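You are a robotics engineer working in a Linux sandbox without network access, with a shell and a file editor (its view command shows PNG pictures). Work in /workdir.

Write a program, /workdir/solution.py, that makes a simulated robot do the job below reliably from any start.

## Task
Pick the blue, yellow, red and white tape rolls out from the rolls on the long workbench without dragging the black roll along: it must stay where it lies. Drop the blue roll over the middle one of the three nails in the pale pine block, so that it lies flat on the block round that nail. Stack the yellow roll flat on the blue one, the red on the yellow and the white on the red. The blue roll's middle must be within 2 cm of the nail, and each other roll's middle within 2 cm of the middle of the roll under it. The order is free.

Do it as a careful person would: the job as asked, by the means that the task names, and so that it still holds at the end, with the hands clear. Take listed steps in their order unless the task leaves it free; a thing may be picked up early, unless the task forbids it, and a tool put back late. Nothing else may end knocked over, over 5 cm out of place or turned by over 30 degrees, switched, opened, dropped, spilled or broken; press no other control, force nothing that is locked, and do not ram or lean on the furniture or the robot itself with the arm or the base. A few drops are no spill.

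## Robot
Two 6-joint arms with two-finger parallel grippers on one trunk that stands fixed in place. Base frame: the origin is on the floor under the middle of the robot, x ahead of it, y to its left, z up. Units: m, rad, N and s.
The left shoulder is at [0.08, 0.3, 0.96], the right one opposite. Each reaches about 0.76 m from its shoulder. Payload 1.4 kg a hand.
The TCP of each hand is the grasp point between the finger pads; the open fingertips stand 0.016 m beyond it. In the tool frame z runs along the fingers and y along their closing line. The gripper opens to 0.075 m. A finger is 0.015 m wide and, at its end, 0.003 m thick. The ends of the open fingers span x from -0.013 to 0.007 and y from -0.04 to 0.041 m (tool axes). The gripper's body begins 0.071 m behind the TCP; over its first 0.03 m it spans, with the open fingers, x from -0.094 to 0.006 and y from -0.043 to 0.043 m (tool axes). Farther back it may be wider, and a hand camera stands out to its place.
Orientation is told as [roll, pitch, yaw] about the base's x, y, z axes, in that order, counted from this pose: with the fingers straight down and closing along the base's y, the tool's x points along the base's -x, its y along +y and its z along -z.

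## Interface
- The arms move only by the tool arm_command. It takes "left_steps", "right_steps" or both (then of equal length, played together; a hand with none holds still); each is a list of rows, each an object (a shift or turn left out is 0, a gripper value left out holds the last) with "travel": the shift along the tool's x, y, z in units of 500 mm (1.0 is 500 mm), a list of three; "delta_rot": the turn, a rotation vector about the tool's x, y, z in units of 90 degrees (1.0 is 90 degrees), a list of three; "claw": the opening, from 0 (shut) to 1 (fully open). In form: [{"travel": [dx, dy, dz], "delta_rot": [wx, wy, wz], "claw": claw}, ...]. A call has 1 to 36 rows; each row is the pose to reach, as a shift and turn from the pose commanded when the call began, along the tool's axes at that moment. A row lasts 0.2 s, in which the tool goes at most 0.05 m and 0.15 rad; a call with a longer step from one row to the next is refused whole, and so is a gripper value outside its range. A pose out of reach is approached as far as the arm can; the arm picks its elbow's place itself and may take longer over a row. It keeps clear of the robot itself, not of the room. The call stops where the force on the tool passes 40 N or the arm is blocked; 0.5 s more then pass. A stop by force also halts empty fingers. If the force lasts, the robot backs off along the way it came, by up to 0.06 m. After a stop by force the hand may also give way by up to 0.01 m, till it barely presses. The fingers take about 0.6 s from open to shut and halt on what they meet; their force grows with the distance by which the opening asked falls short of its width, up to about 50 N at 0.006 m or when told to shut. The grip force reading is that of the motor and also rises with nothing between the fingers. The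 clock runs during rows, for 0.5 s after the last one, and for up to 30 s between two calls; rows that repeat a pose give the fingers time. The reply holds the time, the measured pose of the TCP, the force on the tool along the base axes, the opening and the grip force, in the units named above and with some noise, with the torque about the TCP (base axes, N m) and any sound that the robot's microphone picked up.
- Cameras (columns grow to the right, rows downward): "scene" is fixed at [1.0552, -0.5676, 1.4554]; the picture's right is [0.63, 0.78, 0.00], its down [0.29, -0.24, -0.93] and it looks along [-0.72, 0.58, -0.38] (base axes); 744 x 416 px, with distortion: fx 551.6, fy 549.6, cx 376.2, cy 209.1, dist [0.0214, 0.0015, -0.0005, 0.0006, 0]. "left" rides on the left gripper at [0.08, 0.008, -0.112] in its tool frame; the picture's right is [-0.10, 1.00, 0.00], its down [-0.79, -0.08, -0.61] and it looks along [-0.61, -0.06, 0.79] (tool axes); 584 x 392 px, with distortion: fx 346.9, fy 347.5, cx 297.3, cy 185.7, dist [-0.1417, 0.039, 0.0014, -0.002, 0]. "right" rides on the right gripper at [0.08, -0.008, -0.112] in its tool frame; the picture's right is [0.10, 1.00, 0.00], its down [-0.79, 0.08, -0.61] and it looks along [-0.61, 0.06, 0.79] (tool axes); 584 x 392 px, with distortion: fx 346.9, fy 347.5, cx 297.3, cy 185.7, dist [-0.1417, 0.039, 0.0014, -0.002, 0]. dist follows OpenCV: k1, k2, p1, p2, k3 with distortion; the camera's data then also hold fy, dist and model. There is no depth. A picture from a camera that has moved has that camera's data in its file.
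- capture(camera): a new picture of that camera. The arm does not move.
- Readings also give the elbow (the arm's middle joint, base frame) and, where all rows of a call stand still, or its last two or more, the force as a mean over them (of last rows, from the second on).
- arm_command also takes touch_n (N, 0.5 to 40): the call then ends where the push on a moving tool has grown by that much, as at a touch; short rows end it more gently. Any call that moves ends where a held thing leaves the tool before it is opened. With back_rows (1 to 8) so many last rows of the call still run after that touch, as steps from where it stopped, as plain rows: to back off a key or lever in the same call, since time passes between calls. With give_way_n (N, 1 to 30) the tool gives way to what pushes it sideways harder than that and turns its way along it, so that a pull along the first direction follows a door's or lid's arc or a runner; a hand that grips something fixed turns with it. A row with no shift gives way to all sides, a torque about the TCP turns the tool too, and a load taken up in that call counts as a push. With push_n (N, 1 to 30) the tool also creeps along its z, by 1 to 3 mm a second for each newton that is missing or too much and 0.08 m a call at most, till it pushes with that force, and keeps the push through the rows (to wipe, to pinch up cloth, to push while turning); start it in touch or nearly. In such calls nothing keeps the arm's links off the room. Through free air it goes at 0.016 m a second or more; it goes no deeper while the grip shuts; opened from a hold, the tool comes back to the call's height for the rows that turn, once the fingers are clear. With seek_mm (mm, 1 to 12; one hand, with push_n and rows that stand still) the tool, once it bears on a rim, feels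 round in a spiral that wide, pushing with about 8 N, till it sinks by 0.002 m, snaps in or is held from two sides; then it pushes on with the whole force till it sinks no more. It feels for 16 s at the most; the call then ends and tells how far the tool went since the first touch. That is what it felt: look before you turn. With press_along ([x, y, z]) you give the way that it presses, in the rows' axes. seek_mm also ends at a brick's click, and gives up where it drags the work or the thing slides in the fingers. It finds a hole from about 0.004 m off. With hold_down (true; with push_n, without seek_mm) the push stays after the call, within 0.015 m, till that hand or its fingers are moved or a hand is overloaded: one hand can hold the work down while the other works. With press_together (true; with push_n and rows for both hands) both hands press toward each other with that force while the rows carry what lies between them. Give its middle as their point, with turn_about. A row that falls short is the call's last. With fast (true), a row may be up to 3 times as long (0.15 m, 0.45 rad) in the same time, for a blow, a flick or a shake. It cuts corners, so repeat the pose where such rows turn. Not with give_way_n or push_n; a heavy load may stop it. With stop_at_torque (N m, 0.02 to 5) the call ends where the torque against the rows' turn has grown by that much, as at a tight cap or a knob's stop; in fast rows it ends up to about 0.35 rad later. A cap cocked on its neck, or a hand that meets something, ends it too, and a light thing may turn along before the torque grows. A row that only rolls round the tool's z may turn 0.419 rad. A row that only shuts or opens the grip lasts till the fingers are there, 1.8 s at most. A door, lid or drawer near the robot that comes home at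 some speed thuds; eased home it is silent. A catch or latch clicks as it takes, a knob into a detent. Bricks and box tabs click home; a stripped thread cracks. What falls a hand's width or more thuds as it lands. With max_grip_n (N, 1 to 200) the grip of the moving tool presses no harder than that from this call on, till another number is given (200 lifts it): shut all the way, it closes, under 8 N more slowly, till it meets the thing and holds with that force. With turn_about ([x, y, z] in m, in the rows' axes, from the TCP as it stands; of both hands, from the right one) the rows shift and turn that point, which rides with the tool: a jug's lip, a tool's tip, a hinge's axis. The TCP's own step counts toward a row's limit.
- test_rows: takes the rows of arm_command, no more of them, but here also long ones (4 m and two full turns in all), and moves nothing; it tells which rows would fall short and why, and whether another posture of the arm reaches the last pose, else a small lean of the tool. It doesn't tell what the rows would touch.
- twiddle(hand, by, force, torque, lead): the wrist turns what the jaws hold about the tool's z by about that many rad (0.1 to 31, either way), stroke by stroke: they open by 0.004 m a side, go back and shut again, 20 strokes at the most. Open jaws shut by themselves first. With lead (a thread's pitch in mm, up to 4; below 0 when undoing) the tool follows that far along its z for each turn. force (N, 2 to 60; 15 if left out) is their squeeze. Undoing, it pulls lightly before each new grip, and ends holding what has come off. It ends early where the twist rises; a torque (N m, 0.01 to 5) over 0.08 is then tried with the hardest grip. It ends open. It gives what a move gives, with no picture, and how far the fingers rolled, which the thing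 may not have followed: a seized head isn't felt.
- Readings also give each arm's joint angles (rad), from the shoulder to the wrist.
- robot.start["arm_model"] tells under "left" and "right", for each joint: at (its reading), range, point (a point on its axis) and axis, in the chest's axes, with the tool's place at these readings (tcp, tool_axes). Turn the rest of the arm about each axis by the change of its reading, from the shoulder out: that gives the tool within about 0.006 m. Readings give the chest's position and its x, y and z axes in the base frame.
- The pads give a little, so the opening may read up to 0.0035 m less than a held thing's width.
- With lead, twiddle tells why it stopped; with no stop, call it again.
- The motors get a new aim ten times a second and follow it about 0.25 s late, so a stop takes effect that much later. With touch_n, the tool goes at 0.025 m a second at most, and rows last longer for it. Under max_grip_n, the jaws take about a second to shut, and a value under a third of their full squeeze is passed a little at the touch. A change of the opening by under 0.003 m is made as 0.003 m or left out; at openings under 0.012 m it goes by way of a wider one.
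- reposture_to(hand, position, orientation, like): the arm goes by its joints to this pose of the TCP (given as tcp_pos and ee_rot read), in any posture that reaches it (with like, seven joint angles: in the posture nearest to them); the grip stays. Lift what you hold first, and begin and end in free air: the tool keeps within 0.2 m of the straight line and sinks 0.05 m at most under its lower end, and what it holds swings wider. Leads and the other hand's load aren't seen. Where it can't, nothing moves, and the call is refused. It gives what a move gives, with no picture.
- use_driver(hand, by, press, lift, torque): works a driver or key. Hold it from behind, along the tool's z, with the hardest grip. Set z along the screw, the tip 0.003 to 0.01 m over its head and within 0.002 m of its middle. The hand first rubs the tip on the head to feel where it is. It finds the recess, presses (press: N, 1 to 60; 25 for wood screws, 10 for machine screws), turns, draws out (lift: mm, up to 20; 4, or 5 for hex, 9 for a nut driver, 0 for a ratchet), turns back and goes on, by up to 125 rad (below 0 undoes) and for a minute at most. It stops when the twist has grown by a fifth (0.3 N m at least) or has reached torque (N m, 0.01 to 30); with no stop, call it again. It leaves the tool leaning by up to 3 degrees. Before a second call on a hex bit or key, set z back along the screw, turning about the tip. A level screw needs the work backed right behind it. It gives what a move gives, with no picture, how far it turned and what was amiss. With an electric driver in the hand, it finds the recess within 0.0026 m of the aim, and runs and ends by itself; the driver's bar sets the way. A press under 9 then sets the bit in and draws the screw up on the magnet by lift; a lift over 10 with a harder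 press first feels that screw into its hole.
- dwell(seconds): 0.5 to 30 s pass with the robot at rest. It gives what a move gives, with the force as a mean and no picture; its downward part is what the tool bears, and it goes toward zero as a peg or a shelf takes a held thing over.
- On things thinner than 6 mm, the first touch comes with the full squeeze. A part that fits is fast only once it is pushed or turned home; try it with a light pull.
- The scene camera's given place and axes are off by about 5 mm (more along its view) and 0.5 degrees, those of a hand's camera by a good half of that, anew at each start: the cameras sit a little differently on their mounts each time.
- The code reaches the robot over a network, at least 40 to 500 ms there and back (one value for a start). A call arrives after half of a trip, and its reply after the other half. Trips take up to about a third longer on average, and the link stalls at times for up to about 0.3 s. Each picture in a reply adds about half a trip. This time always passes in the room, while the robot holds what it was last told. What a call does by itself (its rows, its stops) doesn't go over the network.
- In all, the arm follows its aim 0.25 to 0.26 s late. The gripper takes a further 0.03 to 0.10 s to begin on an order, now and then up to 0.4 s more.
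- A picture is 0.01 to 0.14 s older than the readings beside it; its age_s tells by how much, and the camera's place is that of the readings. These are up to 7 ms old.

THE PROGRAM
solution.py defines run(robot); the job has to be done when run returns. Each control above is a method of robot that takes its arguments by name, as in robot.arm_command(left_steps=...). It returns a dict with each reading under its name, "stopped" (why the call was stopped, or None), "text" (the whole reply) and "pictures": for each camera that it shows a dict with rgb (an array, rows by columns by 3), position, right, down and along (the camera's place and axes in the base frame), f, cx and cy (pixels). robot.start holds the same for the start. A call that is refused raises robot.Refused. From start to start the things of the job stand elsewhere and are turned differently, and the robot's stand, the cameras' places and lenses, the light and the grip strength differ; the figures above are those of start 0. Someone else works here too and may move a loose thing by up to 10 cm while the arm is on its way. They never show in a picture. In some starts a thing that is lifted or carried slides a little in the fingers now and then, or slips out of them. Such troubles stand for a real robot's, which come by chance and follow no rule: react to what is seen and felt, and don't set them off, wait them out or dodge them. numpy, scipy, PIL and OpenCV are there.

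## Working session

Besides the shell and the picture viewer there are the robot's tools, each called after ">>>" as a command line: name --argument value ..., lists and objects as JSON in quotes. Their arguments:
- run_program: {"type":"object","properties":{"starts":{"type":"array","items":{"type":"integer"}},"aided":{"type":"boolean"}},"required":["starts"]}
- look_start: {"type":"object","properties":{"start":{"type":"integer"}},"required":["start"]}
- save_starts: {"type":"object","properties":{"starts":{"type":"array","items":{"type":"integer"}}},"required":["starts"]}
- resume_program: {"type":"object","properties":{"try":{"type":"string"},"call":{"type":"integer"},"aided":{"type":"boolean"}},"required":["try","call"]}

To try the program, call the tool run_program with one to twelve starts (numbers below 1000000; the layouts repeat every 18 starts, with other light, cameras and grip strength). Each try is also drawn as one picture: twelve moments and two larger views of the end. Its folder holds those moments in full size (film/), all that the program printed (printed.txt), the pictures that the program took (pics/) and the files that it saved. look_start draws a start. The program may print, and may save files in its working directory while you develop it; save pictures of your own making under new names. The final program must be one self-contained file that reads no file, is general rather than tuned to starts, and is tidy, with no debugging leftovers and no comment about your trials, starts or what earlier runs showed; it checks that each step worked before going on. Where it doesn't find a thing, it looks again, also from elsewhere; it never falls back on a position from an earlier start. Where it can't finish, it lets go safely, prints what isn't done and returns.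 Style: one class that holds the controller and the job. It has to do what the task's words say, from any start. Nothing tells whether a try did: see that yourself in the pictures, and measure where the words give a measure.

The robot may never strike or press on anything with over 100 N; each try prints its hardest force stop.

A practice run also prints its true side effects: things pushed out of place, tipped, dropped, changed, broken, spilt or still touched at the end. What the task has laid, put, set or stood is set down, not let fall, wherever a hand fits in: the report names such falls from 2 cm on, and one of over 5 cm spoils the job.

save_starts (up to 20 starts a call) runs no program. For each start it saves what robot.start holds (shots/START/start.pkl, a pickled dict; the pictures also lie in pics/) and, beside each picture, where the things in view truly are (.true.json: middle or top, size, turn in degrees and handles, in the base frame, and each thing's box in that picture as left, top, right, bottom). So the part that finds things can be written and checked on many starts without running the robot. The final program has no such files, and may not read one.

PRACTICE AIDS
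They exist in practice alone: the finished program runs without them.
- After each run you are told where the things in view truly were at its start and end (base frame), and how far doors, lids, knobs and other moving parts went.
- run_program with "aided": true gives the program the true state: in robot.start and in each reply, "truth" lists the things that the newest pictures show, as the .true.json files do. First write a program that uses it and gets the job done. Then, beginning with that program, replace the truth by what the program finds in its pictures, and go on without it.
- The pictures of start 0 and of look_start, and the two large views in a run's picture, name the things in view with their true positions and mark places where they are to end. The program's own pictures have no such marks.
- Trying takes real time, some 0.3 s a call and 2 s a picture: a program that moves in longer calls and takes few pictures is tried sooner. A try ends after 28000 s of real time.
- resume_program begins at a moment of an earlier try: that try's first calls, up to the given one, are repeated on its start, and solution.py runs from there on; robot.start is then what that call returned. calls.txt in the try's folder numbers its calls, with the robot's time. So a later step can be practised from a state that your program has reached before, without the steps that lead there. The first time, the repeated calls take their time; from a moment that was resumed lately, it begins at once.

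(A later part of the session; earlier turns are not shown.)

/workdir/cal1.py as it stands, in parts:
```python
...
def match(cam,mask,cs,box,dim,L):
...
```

>>> run_program --starts '[504,101,541,513,509,523,550,562]' --aided true

```text
start 504: the program ran to its end; ended at 282 s after 209 calls; force stops 0; side effects: none; picture: runs/021_start504/film.png
truly, at the start (base frame, m): tape roll middle [0.56, 0.088, 0.977], turned -180.0 degrees; pine block middle [0.565, -0.11, 0.96], turned -45.0 degrees; tape roll middle [0.555, 0.08, 0.958], turned 180.0 degrees; tape roll middle [0.604, 0.065, 0.939], turned -180.0 degrees; tape roll middle [0.549, 0.055, 0.939], turned -180.0 degrees; tape roll middle [0.57, 0.13, 0.939], turned -180.0 degrees; first started nail middle [0.516, -0.06, 0.995], slid to 0.0 (shut 0.0, open 0.023); second started nail middle [0.565, -0.11, 0.995], slid to 0.0 (shut 0.0, open 0.023); third started nail middle [0.614, -0.16, 0.995], slid to 0.0 (shut 0.0, open 0.023); bench vice spindle handle middle [0.332, 0.695, 0.966], turned to -0.0 degrees (shut 0.0, open 4320.0); hex key middle [0.683, -0.315, 0.706], turned -89.0 degrees; hex key middle [0.683, -0.436, 0.706], turned -92.0 degrees; hex key drawer middle [0.699, -0.41, 0.72], slid to 0.0 (shut 0.0, open 0.296)
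truly, at the end (base frame, m): tape roll middle [0.566, -0.107, 0.999], turned 172.0 degrees; pine block middle [0.565, -0.11, 0.96], turned -46.0 degrees; tape roll middle [0.564, -0.11, 1.018], turned 169.0 degrees; tape roll middle [0.565, -0.113, 1.037], turned 171.0 degrees; tape roll middle [0.558, -0.117, 1.056], turned -128.0 degrees; tape roll middle [0.57, 0.13, 0.939], turned 180.0 degrees; third started nail middle [0.614, -0.16, 0.995], slid to 0.0 (shut 0.0, open 0.023); first started nail middle [0.516, -0.06, 0.995], slid to 0.0 (shut 0.0, open 0.023); flat file middle [0.737, 0.25, 0.943], turned -89.0 degrees; bench vice moving jaw middle [0.47, 0.695, 1.025], slid to -0.0 (shut 0.0, open 0.072); bench vice spindle handle middle [0.332, 0.695, 0.966], turned to -0.0 degrees (shut 0.0, open 4320.0)
truly, parts that move: first started nail slides from 0 (shut) to 23 (open) mm: 0 at the start, 0 to 0 on the way, 0 at the end; second started nail slides from 0 (shut) to 23 (open) mm: 0 at the start, 0 to 0 on the way, 0 at the end; third started nail slides from 0 (shut) to 23 (open) mm: 0 at the start, 0 to 0 on the way, 0 at the end; bench vice spindle handle turns from 0 (shut) to 4320 (open) degrees: -0 at the start, -0 to -0 on the way, -0 at the end; hex key drawer slides from 0 (shut) to 296 (open) mm: 0 at the start, 0 to 0 on the way, 0 at the end; bench vice moving jaw slides from 0 (shut) to 72 (open) mm: -0 at the start, -0 to -0 on the way, -0 at the end; bench vice swivel body turns from -45 (shut) to 45 (open) degrees: 0 at the start, 0 to 0 on the way, 0 at the end; second slotted screw turns from 0 (shut) to 720 (open) degrees: 0 at the start, 0 to 0 on the way, 0 at the end
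FAULTS [('moved', 'blue', -0.016, np.float64(0.051)), ('slide', 'red', 0.002, -0.16), ('slide', 'white', 0.001, 0.16)]
INJECT ('moved', 'blue', -0.016, np.float64(0.051))
Setback: the yellow roll doesn't sit in the fingers as it did
Setback: the yellow roll doesn't sit in the fingers as it did
Setback: the yellow roll doesn't sit in the fingers as it did
INJECT ('slide', 'red', 0.002, -0.16)
INJECT ('slide', 'white', 0.001, 0.16)
Done: the four rolls are stacked round the middle nail.
calls 210 cpu 33

start 101: the program ran to its end; ended at 262 s after 195 calls; force stops 0; side effects: none; picture: runs/021_start101/film.png
truly, at the start (base frame, m): tape roll middle [0.56, 0.188, 0.977], turned -180.0 degrees; pine block middle [0.559, -0.011, 0.96], turned -75.0 degrees; tape roll middle [0.555, 0.18, 0.958], turned 180.0 degrees; tape roll middle [0.604, 0.165, 0.939], turned -180.0 degrees; tape roll middle [0.549, 0.155, 0.939], turned -180.0 degrees; tape roll middle [0.57, 0.23, 0.939], turned -180.0 degrees; first started nail middle [0.541, 0.057, 0.995], slid to 0.0 (shut 0.0, open 0.023); third started nail middle [0.577, -0.079, 0.995], slid to 0.0 (shut 0.0, open 0.023); second started nail middle [0.559, -0.011, 0.995], slid to 0.0 (shut 0.0, open 0.023); hex key middle [0.683, -0.336, 0.706], turned -92.0 degrees; hex key middle [0.683, -0.215, 0.706], turned -89.0 degrees; hex key drawer middle [0.699, -0.31, 0.72], slid to 0.0 (shut 0.0, open 0.296); flat file middle [0.737, 0.35, 0.943], turned -89.0 degrees
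truly, at the end (base frame, m): tape roll middle [0.56, -0.013, 0.999], turned 173.0 degrees; pine block middle [0.559, -0.011, 0.96], turned -75.0 degrees; tape roll middle [0.561, -0.016, 1.018], turned -155.0 degrees; tape roll middle [0.565, -0.022, 1.037], turned 179.0 degrees; tape roll middle [0.567, -0.022, 1.056], turned -150.0 degrees; tape roll middle [0.57, 0.23, 0.939], turned -180.0 degrees; first started nail middle [0.541, 0.057, 0.995], slid to 0.0 (shut 0.0, open 0.023); third started nail middle [0.577, -0.079, 0.995], slid to 0.0 (shut 0.0, open 0.023); flat file middle [0.737, 0.35, 0.943], turned -89.0 degrees; flat screwdriver middle [0.792, 0.355, 0.943], turned -91.0 degrees
truly, parts that move: first started nail slides from 0 (shut) to 23 (open) mm: 0 at the start, 0 to 0 on the way, 0 at the end; third started nail slides from 0 (shut) to 23 (open) mm: 0 at the start, 0 to 0 on the way, 0 at the end; second started nail slides from 0 (shut) to 23 (open) mm: 0 at the start, 0 to 0 on the way, 0 at the end; hex key drawer slides from 0 (shut) to 296 (open) mm: 0 at the start, 0 to 0 on the way, 0 at the end; second slotted screw turns from 0 (shut) to 720 (open) degrees: 0 at the start, 0 to 0 on the way, 0 at the end; first slotted screw turns from 0 (shut) to 720 (open) degrees: 0 at the start, 0 to 0 on the way, 0 at the end
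FAULTS [('moved', 'blue', 0.012, np.float64(0.051)), ('moved', 'red', -0.02, np.float64(-0.054)), ('slide', 'white', 0.003, -0.08)]
INJECT ('moved', 'blue', 0.012, np.float64(0.051))
INJECT ('moved', 'red', -0.02, np.float64(-0.054))
Setback: the red one has moved
INJECT ('slide', 'white', 0.003, -0.08)
Done: the four rolls are stacked round the middle nail.
calls 196 cpu 30

start 541: the program ran to its end; ended at 181 s after 145 calls; force stops 0; side effects: tape roll is still touched; picture: runs/021_start541/film.png
truly, at the start (base frame, m): tape roll middle [0.56, 0.188, 0.977], turned -180.0 degrees; pine block middle [0.56, -0.012, 0.96], turned -177.0 degrees; tape roll middle [0.555, 0.18, 0.958], turned 180.0 degrees; tape roll middle [0.604, 0.165, 0.939], turned -180.0 degrees; tape roll middle [0.549, 0.155, 0.939], turned -180.0 degrees; tape roll middle [0.57, 0.23, 0.939], turned -180.0 degrees; third started nail middle [0.49, -0.016, 0.995], slid to 0.0 (shut 0.0, open 0.023); second started nail middle [0.56, -0.012, 0.995], slid to 0.0 (shut 0.0, open 0.023); hex key middle [0.683, -0.336, 0.706], turned -92.0 degrees; hex key middle [0.683, -0.215, 0.706], turned -89.0 degrees; hex key drawer middle [0.699, -0.31, 0.72], slid to 0.0 (shut 0.0, open 0.296); flat file middle [0.737, 0.35, 0.943], turned -89.0 degrees
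truly, at the end (base frame, m): tape roll middle [0.566, -0.014, 0.999], turned 161.0 degrees; pine block middle [0.56, -0.012, 0.96], turned -177.0 degrees; tape roll middle [0.567, -0.016, 1.018], turned -158.0 degrees; tape roll middle [0.537, 0.056, 0.999], turned 166.0 degrees; tape roll middle [0.547, 0.155, 0.939], turned -178.0 degrees; third started nail middle [0.49, -0.016, 0.995], slid to 0.0 (shut 0.0, open 0.023); first started nail middle [0.63, -0.008, 0.995], slid to 0.0 (shut 0.0, open 0.023); tape roll middle [0.57, 0.23, 0.939], turned -180.0 degrees; flat file middle [0.737, 0.35, 0.943], turned -89.0 degrees; marked plate middle [0.835, 0.09, 0.932], turned -95.0 degrees; sanding block middle [0.865, -0.06, 0.945], turned -87.0 degrees; flat screwdriver middle [0.792, 0.355, 0.943], turned -91.0 degrees; lapped plates middle [0.95, 0.1, 0.935], turned -88.0 degrees; centre punch middle [0.823, 0.39, 0.936], turned -88.0 degrees
truly, parts that move: third started nail slides from 0 (shut) to 23 (open) mm: 0 at the start, 0 to 0 on the way, 0 at the end; second started nail slides from 0 (shut) to 23 (open) mm: 0 at the start, 0 to 0 on the way, 0 at the end; hex key drawer slides from 0 (shut) to 296 (open) mm: 0 at the start, 0 to 0 on the way, 0 at the end; first started nail slides from 0 (shut) to 23 (open) mm: 0 at the start, 0 to 0 on the way, 0 at the end; first slotted screw turns from 0 (shut) to 720 (open) degrees: 0 at the start, 0 to 0 on the way, 0 at the end; second slotted screw turns from 0 (shut) to 720 (open) degrees: 0 at the start, 0 to 0 on the way, 0 at the end
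FAULTS [('slide', 'blue', 0.001, -0.09), ('moved', 'yellow', -0.018, np.float64(-0.078)), ('block', 'red', np.float64(-0.018), np.float64(-0.028)), ('block', 'white', np.float64(0.016), np.float64(0.008))]
INJECT ('slide', 'blue', 0.001, -0.09)
INJECT ('moved', 'yellow', -0.018, np.float64(-0.078))
Setback: the yellow one has moved
INJECT ('block', 'red', np.float64(-0.018), np.float64(-0.028))
Setback: the yellow roll isn't where it was
Setback: the left arm was stopped: held back
Setback: the left arm was stopped: held back
Setback: the left arm was stopped: held back
Setback: the left arm was stopped: held back
Setback: the left arm was stopped: held back
Setback: the left arm was stopped: held back
Setback: the left arm was stopped: held back
Setback: the left arm was stopped: held back
Setback: the left arm was stopped: held back
Setback: the left arm was stopped: held back
Setback: the left arm was stopped: held back
Setback: the left arm was stopped: held back
Setback: the left arm was stopped: held back
Setback: the left arm was stopped: held back
Setback: the left arm was stopped: held back
Setback: the left arm was stopped: held back
Setback: the left arm was stopped: held back
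Setback: the left arm was stopped: held back
Setback: the left arm was stopped: held back
Setback: the left arm was stopped: held back
Setback: the left arm was stopped: held back
Setback: the left arm was stopped: held back
Setback: the left arm was stopped: held back
Setback: the left arm was stopped: held back
Setback: the left arm was stopped: held back
Setback: the left arm was stopped: held back
Setback: the left arm was stopped: held back
Setback: the left arm was stopped: held back
Setback: the left arm was stopped: held back
Setback: the left arm was stopped: held back
Setback: the left arm was stopped: held back
Setback: the left arm was stopped: held back
Setback: the left arm was stopped: held back
Setback: the left arm was stopped: held back
Setback: the left arm was stopped: held back
Setback: the left arm was stopped: held back
Not done, as there were too many setbacks.  Rolls not in their place: yellow, red, white.
Setback: the left arm was stopped: held back
Setback: the left arm was stopped: held back
Setback: the left arm was stopped: held back
Setback: the left arm was stopped: held back
calls 146 cpu 19

start 513: the program ran to its end; ended at 234 s after 195 calls; force stops 0; side effects: none; picture: runs/021_start513/film.png
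truly, at the start (base frame, m): tape roll middle [0.56, 0.088, 0.977], turned -180.0 degrees; pine block middle [0.553, -0.12, 0.96], turned -6.0 degrees; tape roll middle [0.555, 0.08, 0.958], turned 180.0 degrees; tape roll middle [0.604, 0.065, 0.939], turned -180.0 degrees; tape roll middle [0.549, 0.055, 0.939], turned -180.0 degrees; first started nail middle [0.483, -0.113, 0.995], slid to 0.0 (shut 0.0, open 0.023); second started nail middle [0.553, -0.12, 0.995], slid to 0.0 (shut 0.0, open 0.023); third started nail middle [0.623, -0.127, 0.995], slid to 0.0 (shut 0.0, open 0.023); bench vice spindle handle middle [0.332, 0.695, 0.966], turned to -0.0 degrees (shut 0.0, open 4320.0); hex key middle [0.683, -0.315, 0.706], turned -89.0 degrees; hex key drawer middle [0.699, -0.41, 0.72], slid to 0.0 (shut 0.0, open 0.296)
truly, at the end (base frame, m): tape roll middle [0.555, -0.121, 0.999], turned 170.0 degrees; pine block middle [0.553, -0.12, 0.96], turned -6.0 degrees; tape roll middle [0.556, -0.118, 1.018], turned 169.0 degrees; tape roll middle [0.557, -0.117, 1.037], turned -163.0 degrees; tape roll middle [0.557, -0.117, 1.056], turned 169.0 degrees; first started nail middle [0.483, -0.113, 0.995], slid to 0.0 (shut 0.0, open 0.023); tape roll middle [0.57, 0.13, 0.939], turned 180.0 degrees; third started nail middle [0.623, -0.127, 0.995], slid to 0.0 (shut 0.0, open 0.023); flat file middle [0.737, 0.25, 0.943], turned -89.0 degrees; bench vice moving jaw middle [0.47, 0.695, 1.025], slid to -0.0 (shut 0.0, open 0.072); bench vice spindle handle middle [0.332, 0.695, 0.966], turned to -0.0 degrees (shut 0.0, open 4320.0)
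truly, parts that move: first started nail slides from 0 (shut) to 23 (open) mm: 0 at the start, 0 to 0 on the way, 0 at the end; second started nail slides from 0 (shut) to 23 (open) mm: 0 at the start, 0 to 0 on the way, 0 at the end; third started nail slides from 0 (shut) to 23 (open) mm: 0 at the start, 0 to 0 on the way, 0 at the end; bench vice spindle handle turns from 0 (shut) to 4320 (open) degrees: -0 at the start, -0 to -0 on the way, -0 at the end; hex key drawer slides from 0 (shut) to 296 (open) mm: 0 at the start, 0 to 0 on the way, 0 at the end; bench vice moving jaw slides from 0 (shut) to 72 (open) mm: -0 at the start, -0 to -0 on the way, -0 at the end; first slotted screw turns from 0 (shut) to 720 (open) degrees: 0 at the start, 0 to 0 on the way, 0 at the end; second slotted screw turns from 0 (shut) to 720 (open) degrees: 0 at the start, 0 to 0 on the way, 0 at the end
FAULTS [('moved', 'blue', -0.004, np.float64(0.087)), ('slide', 'yellow', 0.002, 0.23), ('slide', 'red', 0.007, 0.17), ('slide', 'white', 0.005, 0.07)]
INJECT ('moved', 'blue', -0.004, np.float64(0.087))
Setback: the blue roll isn't where it was
INJECT ('slide', 'yellow', 0.002, 0.23)
INJECT ('slide', 'red', 0.007, 0.17)
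INJECT ('slide', 'white', 0.005, 0.07)
Done: the four rolls are stacked round the middle nail.
calls 196 cpu 27

start 509: the program ran to its end; ended at 315 s after 202 calls; force stops 0; side effects: none; picture: runs/021_start509/film.png
truly, at the start (base frame, m): tape roll middle [0.61, 0.088, 0.977], turned -180.0 degrees; pine block middle [0.617, -0.111, 0.96], turned -83.0 degrees; tape roll middle [0.605, 0.08, 0.958], turned 180.0 degrees; tape roll middle [0.654, 0.065, 0.939], turned -180.0 degrees; tape roll middle [0.599, 0.055, 0.939], turned -180.0 degrees; third started nail middle [0.625, -0.18, 0.995], slid to 0.0 (shut 0.0, open 0.023); tape roll middle [0.62, 0.13, 0.939], turned -180.0 degrees; second started nail middle [0.617, -0.111, 0.995], slid to 0.0 (shut 0.0, open 0.023); first started nail middle [0.609, -0.042, 0.995], slid to 0.0 (shut 0.0, open 0.023); hex key middle [0.733, -0.315, 0.706], turned -89.0 degrees; hex key drawer middle [0.749, -0.41, 0.72], slid to 0.0 (shut 0.0, open 0.296); bench vice spindle handle middle [0.382, 0.695, 0.966], turned to -0.0 degrees (shut 0.0, open 4320.0); flat file middle [0.787, 0.25, 0.943], turned -89.0 degrees; bench vice moving jaw middle [0.52, 0.695, 1.025], slid to -0.0 (shut 0.0, open 0.072)
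truly, at the end (base frame, m): tape roll middle [0.621, -0.109, 0.999], turned 169.0 degrees; pine block middle [0.618, -0.109, 0.96], turned -83.0 degrees; tape roll middle [0.62, -0.109, 1.018], turned 170.0 degrees; tape roll middle [0.622, -0.11, 1.037], turned 173.0 degrees; tape roll middle [0.615, -0.273, 0.939], turned -147.0 degrees; third started nail middle [0.626, -0.178, 0.995], slid to 0.0 (shut 0.0, open 0.023); tape roll middle [0.62, 0.13, 0.939], turned 180.0 degrees; first started nail middle [0.609, -0.039, 0.995], slid to 0.0 (shut 0.0, open 0.023); bench vice spindle handle middle [0.382, 0.695, 0.966], turned to -0.0 degrees (shut 0.0, open 4320.0); bench vice moving jaw middle [0.52, 0.695, 1.025], slid to -0.0 (shut 0.0, open 0.072); flat file middle [0.787, 0.25, 0.943], turned -89.0 degrees
truly, parts that move: third started nail slides from 0 (shut) to 23 (open) mm: 0 at the start, 0 to 0 on the way, 0 at the end; second started nail slides from 0 (shut) to 23 (open) mm: 0 at the start, 0 to 0 on the way, 0 at the end; first started nail slides from 0 (shut) to 23 (open) mm: 0 at the start, 0 to 0 on the way, 0 at the end; hex key drawer slides from 0 (shut) to 296 (open) mm: 0 at the start, 0 to 0 on the way, 0 at the end; bench vice spindle handle turns from 0 (shut) to 4320 (open) degrees: -0 at the start, -0 to -0 on the way, -0 at the end; bench vice moving jaw slides from 0 (shut) to 72 (open) mm: -0 at the start, -0 to -0 on the way, -0 at the end; second slotted screw turns from 0 (shut) to 720 (open) degrees: 0 at the start, 0 to 0 on the way, 0 at the end; first slotted screw turns from 0 (shut) to 720 (open) degrees: 0 at the start, 0 to 0 on the way, 0 at the end
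FAULTS [('moved', 'yellow', -0.021, np.float64(0.069)), ('slide', 'red', 0.003, -0.25), ('block', 'white', np.float64(-0.017), np.float64(0.032))]
INJECT ('moved', 'yellow', -0.021, np.float64(0.069))
Setback: the yellow roll isn't where it was
INJECT ('slide', 'red', 0.003, -0.25)
INJECT ('block', 'white', np.float64(-0.017), np.float64(0.032))
Setback: the red roll isn't where it was
Setback: the right arm was stopped: held back
Setback: the right arm was stopped: held back
Setback: the right arm was stopped: held back
Setback: the right arm was stopped: held back
Setback: the right arm was stopped: held back
Setback: the right arm was stopped: held back
Setback: the right arm was stopped: held back
Setback: the right arm was stopped: held back
Setback: the right arm was stopped: held back
Setback: the right arm was stopped: held back
Setback: the right arm was stopped: held back
Setback: the right arm was stopped: held back
Setback: the right arm was stopped: held back
Setback: the right arm was stopped: held back
Setback: the right arm was stopped: held back
Setback: the right arm was stopped: held back
Setback: the right arm was stopped: held back
Setback: the right arm was stopped: held back
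Setback: the right arm was stopped: held back
Setback: the right arm was stopped: held back
Setback: the right arm was stopped: held back
Setback: the right arm was stopped: held back
Setback: the right arm was stopped: held back
Setback: the right arm was stopped: held back
Setback: the right arm was stopped: held back
Setback: the right arm was stopped: held back
Setback: the right arm was stopped: held back
Setback: the right arm was stopped: held back
Setback: the right arm was stopped: held back
Setback: the right arm was stopped: held back
Setback: the right arm was stopped: held back
Setback: the right arm was stopped: held back
Not done, as there were too many setbacks.  Rolls not in their place: red, white.
calls 203 cpu 25

start 523: the program ran to its end; ended at 128 s after 100 calls; force stops 0; side effects: tape roll is still touched; picture: runs/021_start523/film.png
truly, at the start (base frame, m): tape roll middle [0.56, 0.188, 0.977], turned -180.0 degrees; pine block middle [0.56, -0.012, 0.96], turned -177.0 degrees; tape roll middle [0.555, 0.18, 0.958], turned 180.0 degrees; tape roll middle [0.604, 0.165, 0.939], turned -180.0 degrees; tape roll middle [0.549, 0.155, 0.939], turned -180.0 degrees; tape roll middle [0.57, 0.23, 0.939], turned -180.0 degrees; third started nail middle [0.49, -0.016, 0.995], slid to 0.0 (shut 0.0, open 0.023); second started nail middle [0.56, -0.012, 0.995], slid to 0.0 (shut 0.0, open 0.023); hex key middle [0.683, -0.336, 0.706], turned -92.0 degrees; hex key middle [0.683, -0.215, 0.706], turned -89.0 degrees; hex key drawer middle [0.699, -0.31, 0.72], slid to 0.0 (shut 0.0, open 0.296); flat file middle [0.737, 0.35, 0.943], turned -89.0 degrees
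truly, at the end (base frame, m): tape roll middle [0.573, -0.027, 0.999], turned 149.0 degrees; pine block middle [0.56, -0.014, 0.96], turned -177.0 degrees; tape roll middle [0.533, 0.032, 1.002], turned -152.0 degrees; tape roll middle [0.604, 0.165, 0.939], turned -180.0 degrees; tape roll middle [0.549, 0.155, 0.939], turned -180.0 degrees; second started nail middle [0.56, -0.014, 0.995], slid to 0.0 (shut 0.0, open 0.023); third started nail middle [0.491, -0.017, 0.995], slid to 0.0 (shut 0.0, open 0.023); first started nail middle [0.63, -0.01, 0.995], slid to 0.0 (shut 0.0, open 0.023); tape roll middle [0.57, 0.23, 0.939], turned 180.0 degrees; marked plate middle [0.835, 0.09, 0.932], turned -95.0 degrees; flat file middle [0.737, 0.35, 0.943], turned -89.0 degrees; sanding block middle [0.865, -0.06, 0.945], turned -87.0 degrees; flat screwdriver middle [0.792, 0.355, 0.943], turned -91.0 degrees; lapped plates middle [0.95, 0.1, 0.935], turned -88.0 degrees
truly, parts that move: third started nail slides from 0 (shut) to 23 (open) mm: 0 at the start, 0 to 0 on the way, 0 at the end; second started nail slides from 0 (shut) to 23 (open) mm: 0 at the start, 0 to 0 on the way, 0 at the end; hex key drawer slides from 0 (shut) to 296 (open) mm: 0 at the start, 0 to 0 on the way, 0 at the end; first started nail slides from 0 (shut) to 23 (open) mm: 0 at the start, 0 to 0 on the way, 0 at the end; second slotted screw turns from 0 (shut) to 720 (open) degrees: 0 at the start, 0 to 0 on the way, 0 at the end; first slotted screw turns from 0 (shut) to 720 (open) degrees: 0 at the start, 0 to 0 on the way, 0 at the end
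FAULTS [('block', 'yellow', np.float64(-0.012), np.float64(-0.06)), ('block', 'red', np.float64(-0.016), np.float64(-0.058)), ('moved', 'white', 0.021, np.float64(-0.05))]
INJECT ('block', 'yellow', np.float64(-0.012), np.float64(-0.06))
Setback: the blue roll isn't where it was
Setback: the left arm was stopped: held back
Setback: the left arm was stopped: held back
Setback: the left arm was stopped: held back
Setback: the left arm was stopped: held back
Setback: the left arm was stopped: held back
Setback: the left arm was stopped: held back
Setback: the left arm was stopped: held back
Setback: the left arm was stopped: held back
Setback: the left arm was stopped: held back
Setback: the left arm was stopped: held back
Setback: the left arm was stopped: held back
Setback: the left arm was stopped: held back
Setback: the left arm was stopped: held back
Setback: the left arm was stopped: held back
Setback: the left arm was stopped: held back
Setback: the left arm was stopped: held back
Setback: the left arm was stopped: held back
Setback: the left arm was stopped: held back
Setback: the left arm was stopped: held back
Setback: the left arm was stopped: held back
Setback: the left arm was stopped: held back
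Setback: the left arm was stopped: held back
Setback: the left arm was stopped: held back
Setback: the left arm was stopped: held back
Setback: the left arm was stopped: held back
Setback: the left arm was stopped: held back
Setback: the left arm was stopped: held back
Setback: the left arm was stopped: held back
Setback: the left arm was stopped: held back
Setback: the left arm was stopped: held back
Setback: the left arm was stopped: held back
Setback: the left arm was stopped: held back
Setback: the left arm was stopped: held back
Setback: the left arm was stopped: held back
Setback: the left arm was stopped: held back
Setback: the left arm was stopped: held back
Setback: the left arm was stopped: held back
Setback: the left arm was stopped: held back
Setback: the left arm was stopped: held back
Setback: the left arm was stopped: held back
Setback: the left arm was stopped: held back
Not done, as there were too many setbacks.  Rolls not in their place: blue, yellow, red, white.
Setback: the left arm was stopped: held back
Setback: the left arm was stopped: held back
Setback: the left arm was stopped: held back
Setback: the left arm was stopped: held back
calls 101 cpu 13

start 550: the program ran to its end; ended at 195 s after 127 calls; force stops 0; side effects: none; picture: runs/021_start550/film.png
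truly, at the start (base frame, m): tape roll middle [0.56, 0.238, 0.977], turned -180.0 degrees; pine block middle [0.558, 0.033, 0.96], turned -117.0 degrees; tape roll middle [0.555, 0.23, 0.958], turned 180.0 degrees; tape roll middle [0.604, 0.215, 0.939], turned -180.0 degrees; tape roll middle [0.549, 0.205, 0.939], turned -180.0 degrees; tape roll middle [0.57, 0.28, 0.939], turned -180.0 degrees; hex key middle [0.683, -0.286, 0.706], turned -92.0 degrees; hex key middle [0.683, -0.165, 0.706], turned -89.0 degrees; hex key drawer middle [0.699, -0.26, 0.72], slid to 0.0 (shut 0.0, open 0.296); flat file middle [0.737, 0.4, 0.943], turned -89.0 degrees
truly, at the end (base frame, m): tape roll middle [0.558, 0.03, 0.999], turned 159.0 degrees; pine block middle [0.558, 0.033, 0.96], turned -117.0 degrees; tape roll middle [0.557, 0.031, 1.018], turned 119.0 degrees; tape roll middle [0.558, 0.027, 1.037], turned 180.0 degrees; tape roll middle [0.555, 0.025, 1.056], turned -147.0 degrees; tape roll middle [0.57, 0.28, 0.939], turned -180.0 degrees; first started nail middle [0.59, 0.095, 0.995], slid to 0.0 (shut 0.0, open 0.023); third started nail middle [0.526, -0.029, 0.995], slid to 0.0 (shut 0.0, open 0.023); flat file middle [0.737, 0.4, 0.943], turned -89.0 degrees; flat screwdriver middle [0.792, 0.405, 0.943], turned -91.0 degrees
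truly, parts that move: hex key drawer slides from 0 (shut) to 296 (open) mm: 0 at the start, 0 to 0 on the way, 0 at the end; first started nail slides from 0 (shut) to 23 (open) mm: 0 at the start, 0 to 0 on the way, 0 at the end; second started nail slides from 0 (shut) to 23 (open) mm: 0 at the start, 0 to 0 on the way, 0 at the end; third started nail slides from 0 (shut) to 23 (open) mm: 0 at the start, 0 to 0 on the way, 0 at the end; first slotted screw turns from 0 (shut) to 720 (open) degrees: 0 at the start, 0 to 0 on the way, 0 at the end; second slotted screw turns from 0 (shut) to 720 (open) degrees: 0 at the start, 0 to 0 on the way, 0 at the end
FAULTS [('moved', 'blue', -0.045, np.float64(0.084)), ('slide', 'yellow', 0.003, 0.05), ('block', 'red', np.float64(-0.016), np.float64(0.001)), ('slide', 'white', 0.002, 0.07)]
INJECT ('moved', 'blue', -0.045, np.float64(0.084))
Setback: the blue roll isn't where it was
INJECT ('slide', 'yellow', 0.003, 0.05)
INJECT ('block', 'red', np.float64(-0.016), np.float64(0.001))
INJECT ('slide', 'white', 0.002, 0.07)
Done: the four rolls are stacked round the middle nail.
calls 128 cpu 19

start 562: the program ran to its end; ended at 211 s after 159 calls; force stops 0; side effects: none; picture: runs/021_start562/film.png
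truly, at the start (base frame, m): tape roll middle [0.56, 0.138, 0.977], turned -180.0 degrees; pine block middle [0.558, -0.062, 0.96], turned 126.0 degrees; tape roll middle [0.555, 0.13, 0.958], turned 180.0 degrees; tape roll middle [0.604, 0.115, 0.939], turned -180.0 degrees; tape roll middle [0.549, 0.105, 0.939], turned -180.0 degrees; tape roll middle [0.57, 0.18, 0.939], turned -180.0 degrees; first started nail middle [0.599, -0.119, 0.995], slid to 0.0 (shut 0.0, open 0.023); second started nail middle [0.558, -0.062, 0.995], slid to 0.0 (shut 0.0, open 0.023); third started nail middle [0.517, -0.005, 0.995], slid to 0.0 (shut 0.0, open 0.023); hex key middle [0.683, -0.265, 0.706], turned -89.0 degrees; hex key middle [0.683, -0.386, 0.706], turned -92.0 degrees; hex key drawer middle [0.699, -0.36, 0.72], slid to 0.0 (shut 0.0, open 0.296); flat file middle [0.737, 0.3, 0.943], turned -89.0 degrees
truly, at the end (base frame, m): tape roll middle [0.563, -0.068, 0.999], turned 173.0 degrees; pine block middle [0.558, -0.062, 0.96], turned 126.0 degrees; tape roll middle [0.563, -0.068, 1.018], turned 173.0 degrees; tape roll middle [0.567, -0.07, 1.037], turned 174.0 degrees; tape roll middle [0.568, -0.072, 1.056], turned -156.0 degrees; tape roll middle [0.57, 0.18, 0.939], turned 180.0 degrees; first started nail middle [0.599, -0.119, 0.995], slid to 0.0 (shut 0.0, open 0.023); third started nail middle [0.517, -0.005, 0.995], slid to 0.0 (shut 0.0, open 0.023); flat file middle [0.737, 0.3, 0.943], turned -89.0 degrees; flat screwdriver middle [0.792, 0.305, 0.943], turned -91.0 degrees
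truly, parts that move: first started nail slides from 0 (shut) to 23 (open) mm: 0 at the start, 0 to 0 on the way, 0 at the end; second started nail slides from 0 (shut) to 23 (open) mm: 0 at the start, 0 to 0 on the way, 0 at the end; third started nail slides from 0 (shut) to 23 (open) mm: 0 at the start, 0 to 0 on the way, 0 at the end; hex key drawer slides from 0 (shut) to 296 (open) mm: 0 at the start, 0 to 0 on the way, 0 at the end; second slotted screw turns from 0 (shut) to 720 (open) degrees: 0 at the start, 0 to 0 on the way, 0 at the end; first slotted screw turns from 0 (shut) to 720 (open) degrees: 0 at the start, 0 to 0 on the way, 0 at the end
FAULTS [('block', 'yellow', np.float64(-0.006), np.float64(-0.013)), ('slide', 'red', 0.006, -0.22)]
INJECT ('block', 'yellow', np.float64(-0.006), np.float64(-0.013))
INJECT ('slide', 'red', 0.006, -0.22)
Done: the four rolls are stacked round the middle nail.
calls 160 cpu 20
```

```bash
cd /workdir && for r in 021_start541 021_start509 021_start523; do echo == $r; n=$(grep -n "held back" runs/$r/notes.txt | head -1 | cut -d: -f1); sed -n "$((n-22)),$((n+3))p" runs/$r/notes.txt | cut -c1-230; done
```

```text
== 021_start541
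[97]   cmd l 1 t128 lag [-1.7  2.6  0.1] F [-2.  2.  0.] op 0.0632 51.4 tcp [0.5118 0.0777 0.9505] 
[98]   cmd l 4 t129 lag [ -2.    2.4 -14. ] F [-0.  1. -3.] op 0.0632 51.9 tcp [0.5114 0.0776 0.9594] 
[99] look l red:u100/100/92 whi:u100/68/66,e39/68/67 blo:u100/61/39,e56/61/39
[99]    err blo[-3  3  0] blu[-4  3  1] yel[-3  2  1] red[-4  4 -1] whi[-1  4  0] bla[-2  4  0] cam [ 1.4  0.1 -2.1] [-4.  6. -2.]
[99]    held [8.2 0.1 8.6] tilt [0.8 1.5] true [  0.517   0.071   0.948 165.      1.   ]
[99] put ease 1.00 None
[99] travel left 12 room 0.020 slack 0.025
[100]   cmd l 11 t133 lag [-0.3  2.5  1.4] F [-9.  7. -5.] op 0.0632 51.4 tcp [ 0.5435 -0.0382  1.067 ] 
[101] look l red:u100/100/94 yel:u100/90/5,e11/90/0,n100/90/91 blu!:u100/33/5
[101]    err blo[-21 -26   0] blu[-22 -26   1] yel[-4  1  0] red[-6  3  0] whi[-1  3  0] bla[-2  3  0] cam [ 1.5  0.1 -2.1] [-5.  5. -2.]
[101]    held [8.6 0.  8.1] tilt [-0.   0.2] true [  0.55   -0.043   1.055 160.      0.   ]
[101] SETBACK the yellow roll isn't where it was
[102]   cmd l 2 t134 lag [-0.3  2.4  1.5] F [-6.  6. -3.] op 0.0632 52.0 tcp [ 0.5429 -0.0393  1.0668] 
[103]   cmd l 2 t135 lag [ 0.4  2.2 -0.1] F [-1.  0. -1.] op 0.0632 51.9 tcp [ 0.5394 -0.0369  1.0806] 
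[103] travel left 4 room 0.043 slack 0.020
[104]   cmd l 3 t136 lag [ 4.1 -0.1 -5.1] F [ 6. -4.  4.] op 0.0632 51.3 tcp [ 0.512  -0.0177  1.11  ] 
[105] look l red:u100/100/93 yel:u100/43/95 blo!:a61/0/0
[105]    err blo[-21 -26   0] blu[-22 -26   1] yel[-4  1  0] red[-6  3  0] whi[-1  3  0] bla[-2  3  0] cam [ 1.6  0.1 -2.1] [-5.  5. -2.]
[105]    held [8.7 0.1 8. ] tilt [0.1 0.3] true [  0.519  -0.022   1.098 160.      0.   ]
[105] put ease 1.00 [0.517      0.07143871 0.9395     0.         0.        ]
[105] travel left 12 room 0.023 slack 0.027
[106]   cmd l 11 t140 lag [ 14.3 -11.4  32.7] F [ 4. -3.  6.] op 0.0632 52.0 tcp [0.5302 0.0604 1.0079] 
[106] SETBACK the left arm was stopped: held back
[107]   cmd l 2 t141 lag [ 14.3 -11.3  32.8] F [ 4. -3.  5.] op 0.0632 51.1 tcp [0.5302 0.0605 1.008 ] 
[107] SETBACK the left arm was stopped: held back
[108]   cmd l 2 t142 lag [ 14.3 -11.3  32.8] F [ 4. -2.  6.] op 0.0632 51.7 tcp [0.5302 0.0605 1.008 ] 
== 021_start509
[151]    held [7.8 0.1 9. ] tilt [0.3 0.3] true [   0.576    0.055    0.96  -151.       0.   ]
[151] put ease 1.00 None
[151] travel right 13 room -0.015 slack 0.011
[152]   cmd r 12 t245 lag [ -0.4   1.  -12.1] F [ 2.  1. -0.] op 0.0519 56.1 tcp [ 0.5985 -0.0684  1.0719] 
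[153] look r whi:u100/100/76 red:u100/82/10,e-23/82/0,n81/82/85 bla:u100/35/71 yel!:u100/57/9,e-9/57/0,n67/57/95
[153]    err blo[-18  43   0] blu[-18  44   1] yel[-18  44   1] red[-2 12  2] whi[-2 12  1] bla[ 0 12  1] cam [ 0.2  3.  -1.9] [-1.  7. -3.]
[153]    held [ 8.1 -0.   9.1] tilt [-0.2  1.6] true [   0.605   -0.077    1.063 -132.       2.   ]
[153] SETBACK the red roll isn't where it was
[154]   cmd r 2 t247 lag [ -0.3   0.6 -11.9] F [4. 3. 0.] op 0.0519 55.9 tcp [ 0.6001 -0.0668  1.0755] 
[155]   cmd r 2 t249 lag [ 2.3  0.8 -7.8] F [6. 3. 1.] op 0.0519 55.3 tcp [ 0.5979 -0.0683  1.0949] 
[155] travel right 4 room 0.034 slack 0.023
[156]   cmd r 3 t250 lag [ 4.8  1.3 -5.9] F [11.  3.  6.] op 0.0519 56.0 tcp [ 0.5659 -0.0793  1.1176] 
[157] look r whi:u100/100/73 red:u100/74/91 blo!:a72/2/0
[157]    err blo[-17  43   0] blu[-18  44   1] yel[-17  43   1] red[-2 12  2] whi[-2 11  1] bla[ 0 12  1] cam [ 0.2  2.8 -1.9] [ 0.  6. -2.]
[157]    held [8.1 0.1 9.2] tilt [-0.5  2. ] true [   0.571   -0.091    1.105 -131.       2.   ]
[157] put ease 0.96 [ 0.59654872 -0.23008506  0.9395     -0.         -0.        ]
[157] travel right 16 room 0.009 slack 0.029
[158]   cmd r 16 t256 lag [ 6.8  2.6 33.7] F [-7. -0.  4.] op 0.0519 55.4 tcp [ 0.6004 -0.2295  1.0087] 
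[159] look r whi:u100/100/68,e41/100/37 blu:u100/100/34,e91/100/75 yel:u100/66/84 red!:u100/37/8,e7/37/0 blo!:u100/93/22,e88/93/23
[159]    err blo[-20  44   0] blu[-19  44   0] yel[-19  44   2] red[-7 14  3] whi[-22  27  -2] bla[-3 13  1] cam [-1.2  6.  -1.7] [-15.  15.  -3.]
[159]    held [8.2 0.  9.2] tilt [ 1.5 -6.8] true [   0.606   -0.238    1.001 -117.       7.   ]
[160]   cmd r 1 t258 lag [ 7.4  9.  44. ] F [-6.  1.  4.] op 0.0519 56.0 tcp [ 0.5858 -0.2161  1.011 ] 
[160] SETBACK the right arm was stopped: held back
[161]   cmd r 2 t259 lag [ 7.4  8.9 44. ] F [-6. -0.  5.] op 0.0519 55.5 tcp [ 0.5858 -0.2162  1.011 ] 
[161] SETBACK the right arm was stopped: held back
[162]   cmd r 2 t260 lag [ 7.5  8.9 44. ] F [-6.  1.  6.] op 0.0519 55.5 tcp [ 0.5859 -0.2162  1.011 ] 
== 021_start523
[47]   cmd l 1 t68 lag [0.2 0.6 2.3] F [-2. -0.  0.] op 0.0667 53.1 tcp [0.5552 0.1876 0.9655] 
[48]   cmd l 4 t69 lag [-1.2  0.5 -6.3] F [-2.  0. -3.] op 0.0667 53.1 tcp [0.5539 0.1875 0.9798] 
[49] look l yel:u100/100/83 whi:u100/93/78 bla:u100/74/72 red:u100/56/81 blo:u100/82/32,e110/82/34 blu:u100/36/74
[49]    err blo[1 5 0] blu[1 6 1] yel[2 7 0] red[2 6 0] whi[2 6 0] bla[2 7 0] cam [ 0.4  1.4 -3.1] [-4. 10. -4.]
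[49]    held [ 2.2 -0.   6.8] tilt [0.9 1. ] true [  0.554   0.178   0.972 180.      1.   ]
[49] put ease 0.76 None
[49] travel left 16 room 0.021 slack 0.005
[50]   cmd l 15 t74 lag [-0.3  2.3  1.3] F [-10.  10.  -6.] op 0.0667 53.2 tcp [ 0.5468 -0.0648  1.0478] 
[51] look l yel:u100/100/84 blu:u100/100/6,e-28/100/0,n54/100/67
[51]    err blo[-13 -56   0] blu[-4  1  1] yel[-3  1  3] red[1 3 0] whi[0 3 0] bla[0 4 0] cam [ 1.2  1.  -2.7] [-6.  4. -4.]
[51]    held [ 2.4 -0.1  6.8] tilt [0.7 0. ] true [   0.551   -0.073    1.037 -154.       1.   ]
[51] SETBACK the blue roll isn't where it was
[52]   cmd l 2 t75 lag [-0.   2.4  1.5] F [-5.  6. -4.] op 0.0667 53.0 tcp [ 0.5446 -0.0705  1.0458] 
[53]   cmd l 2 t76 lag [0.7 2.3 2.9] F [-5.  5. -2.] op 0.0667 53.2 tcp [ 0.5413 -0.0681  1.0629] 
[53] travel left 5 room 0.033 slack 0.000
[54]   cmd l 4 t77 lag [0.7 2.6 4.7] F [-8.  6. -6.] op 0.0667 53.4 tcp [ 0.5118 -0.0474  1.1015] 
[55] look l yel:u100/100/93 blu!:a0/20/0,a0/20/0,a-11/20/0,t5/20/0 blo!:a61/22/0
[55]    err blo[-13 -56   0] blu[-4  1  1] yel[-3  1  2] red[1 3 0] whi[0 3 0] bla[0 4 0] cam [ 1.2  1.  -2.7] [-6.  4. -4.]
[55]    held [ 2.4 -0.   6.8] tilt [ 0.2 -0.4] true [   0.518   -0.05     1.093 -154.       1.   ]
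[55] put ease 0.23 [0.52240825 0.0408252  0.9395     0.         0.        ]
[55] travel left 13 room 0.024 slack 0.007
[56]   cmd l 13 t82 lag [ 9.3 -7.6 37.9] F [-6.  4.  4.] op 0.0663 52.5 tcp [0.5284 0.0352 1.0077] 
[56] SETBACK the left arm was stopped: held back
[57]   cmd l 2 t84 lag [ 9.4 -7.6 38. ] F [-5.  2.  4.] op 0.0663 52.7 tcp [0.5285 0.0352 1.0078] 
[57] SETBACK the left arm was stopped: held back
[58]   cmd l 2 t84 lag [ 9.4 -7.6 38. ] F [-5.  3.  4.] op 0.0663 53.0 tcp [0.5285 0.0352 1.0078] 
```

View /workdir/runs/021_start523/film.png

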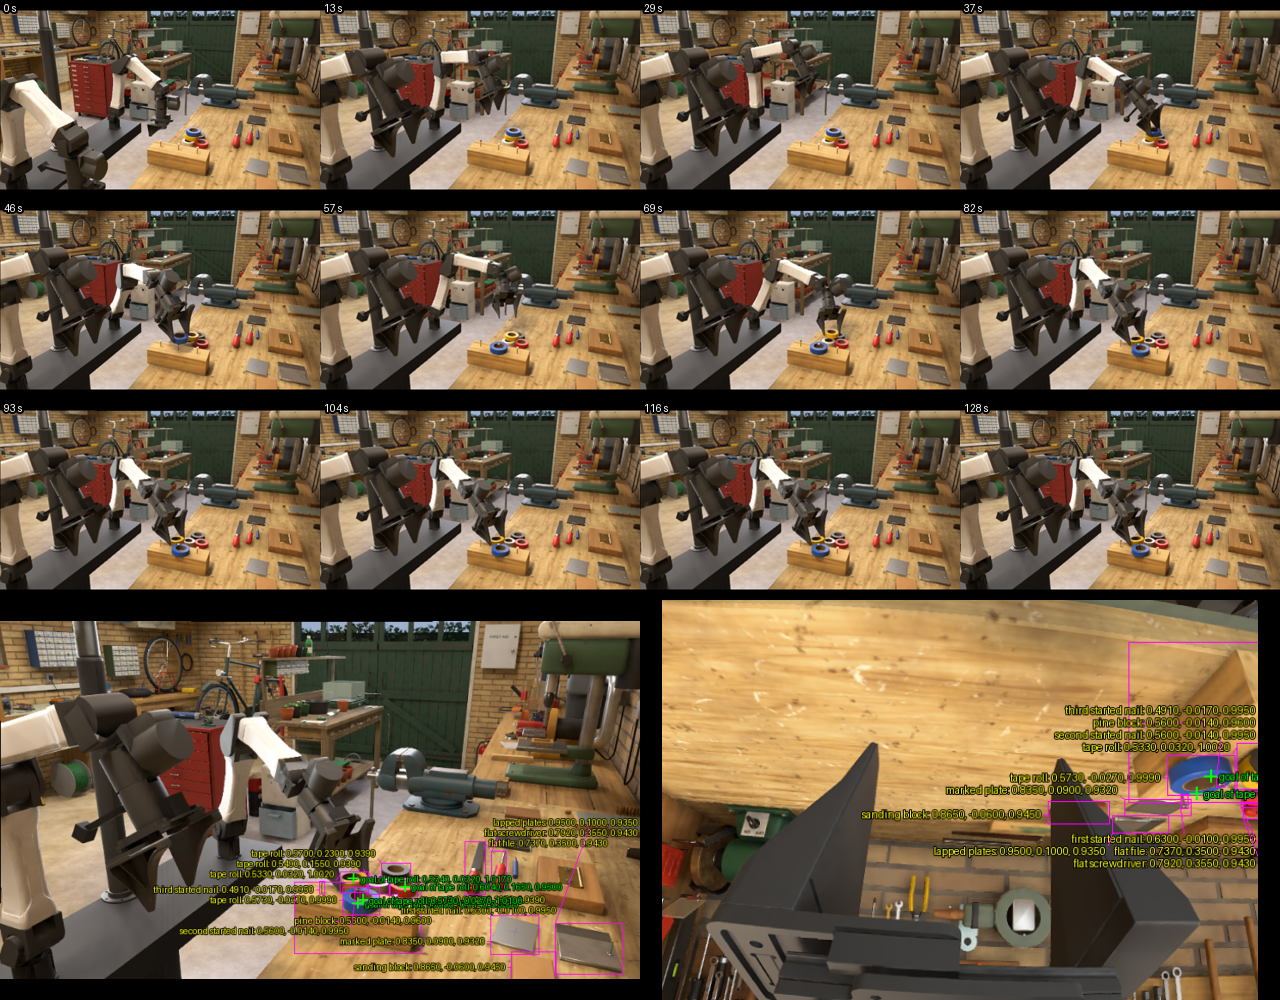

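```bash
cd /workdir && python3 - <<'E'
import glob,re,numpy as np
X=[]
for f in sorted(glob.glob('runs/01[0-6]*/notes.txt')):
    if '015' in f or '8116' in f: continue
    for l in open(f):
        m=re.match(r'\[(\d+)\]   cmd (.) (\d+) t\d+ lag \[(.*?)\]',l)
        if m and int(m.group(3))>2: X.append((*map(float,m.group(4).split()),f[5:-10],m.group(1)))
A=np.array([x[:3] for x in X]);print(len(A));print(np.percentile(A,[0,.1,1,50,99,99.9,100],axis=0).round(1));n=np.linalg.norm(A,axis=1);print(np.percentile(n,[50,99,99.9,100]))
for i in np.argsort(-A[:,2])[:6]: print(X[i])
for i in np.argsort(-n)[:6]: print(X[i])
E
grep -n "look\|SETB\|held" runs/021_start504/notes.txt | grep -B4 -A2 "SETBACK" | cut -c1-200 | head -40
```

```text
2825
[[ -8.4  -6.5 -24. ]
 [ -6.2  -5.8 -17.9]
 [ -5.3  -4.5 -11.6]
 [ -0.9   0.    0.1]
 [  4.6   4.3   7.5]
 [  7.2   5.4   9.4]
 [  8.4   6.9  10.5]]
[ 4.54862617 11.82141125 19.00808377 25.21765255]
(1.2, -2.1, 10.5, '013_start2002', '39')
(0.0, -0.3, 10.4, '016_start40', '55')
(2.6, -1.6, 10.3, '016_start51', '37')
(-0.1, 1.2, 9.2, '012_start11', '149')
(-0.3, 0.8, 9.1, '014_start6006', '114')
(-0.0, -4.1, 8.9, '011_start2', '151')
(-8.4, -2.9, -23.6, '012_start5', '141')
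(-1.6, -1.1, -24.0, '012_start5', '136')
(-6.1, -1.4, -18.0, '012_start5', '138')
(-4.5, 4.5, -17.9, '012_start12', '134')
(1.1, -0.6, -17.3, '013_start3003', '70')
(1.1, -1.3, -16.7, '013_start3003', '49')
55:[32] look r yel:u100/100/12,e17/100/0,s100/100/87 blu!:u100/66/4 red:u100/46/94 whi:u100/31/88
57:[32]    held [26.2  0.1 30.4] tilt [ 0.6 -0.2] true [   0.556    0.079    0.958 -180.       0.   ]
62:[35] look r yel!:u100/100/2 blo:u100/66/37,e79/66/37
64:[35]    held [26.2  0.1 30.4] tilt [0.  0.3] true [   0.556    0.079    0.958 -180.       0.   ]
65:[35] SETBACK the yellow roll doesn't sit in the fingers as it did
72:[40] look r yel!:u100/100/2 blo:u100/67/39,e89/67/39
74:[40]    held [26.2  0.1 30.4] tilt [-0.1  0.3] true [   0.556    0.079    0.958 -180.       0.   ]
75:[40] SETBACK the yellow roll doesn't sit in the fingers as it did
82:[45] look r yel!:u100/100/3 blo:u100/69/42,e100/69/43
84:[45]    held [26.2  0.1 30.4] tilt [0.  0.1] true [   0.556    0.079    0.958 -180.       0.   ]
85:[45] SETBACK the yellow roll doesn't sit in the fingers as it did
92:[50] look r yel!:u100/100/2 blo:u100/67/42,e100/67/42
94:[50]    held [26.2  0.1 30.4] tilt [-0.   0.3] true [   0.556    0.079    0.958 -180.       0.   ]
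```

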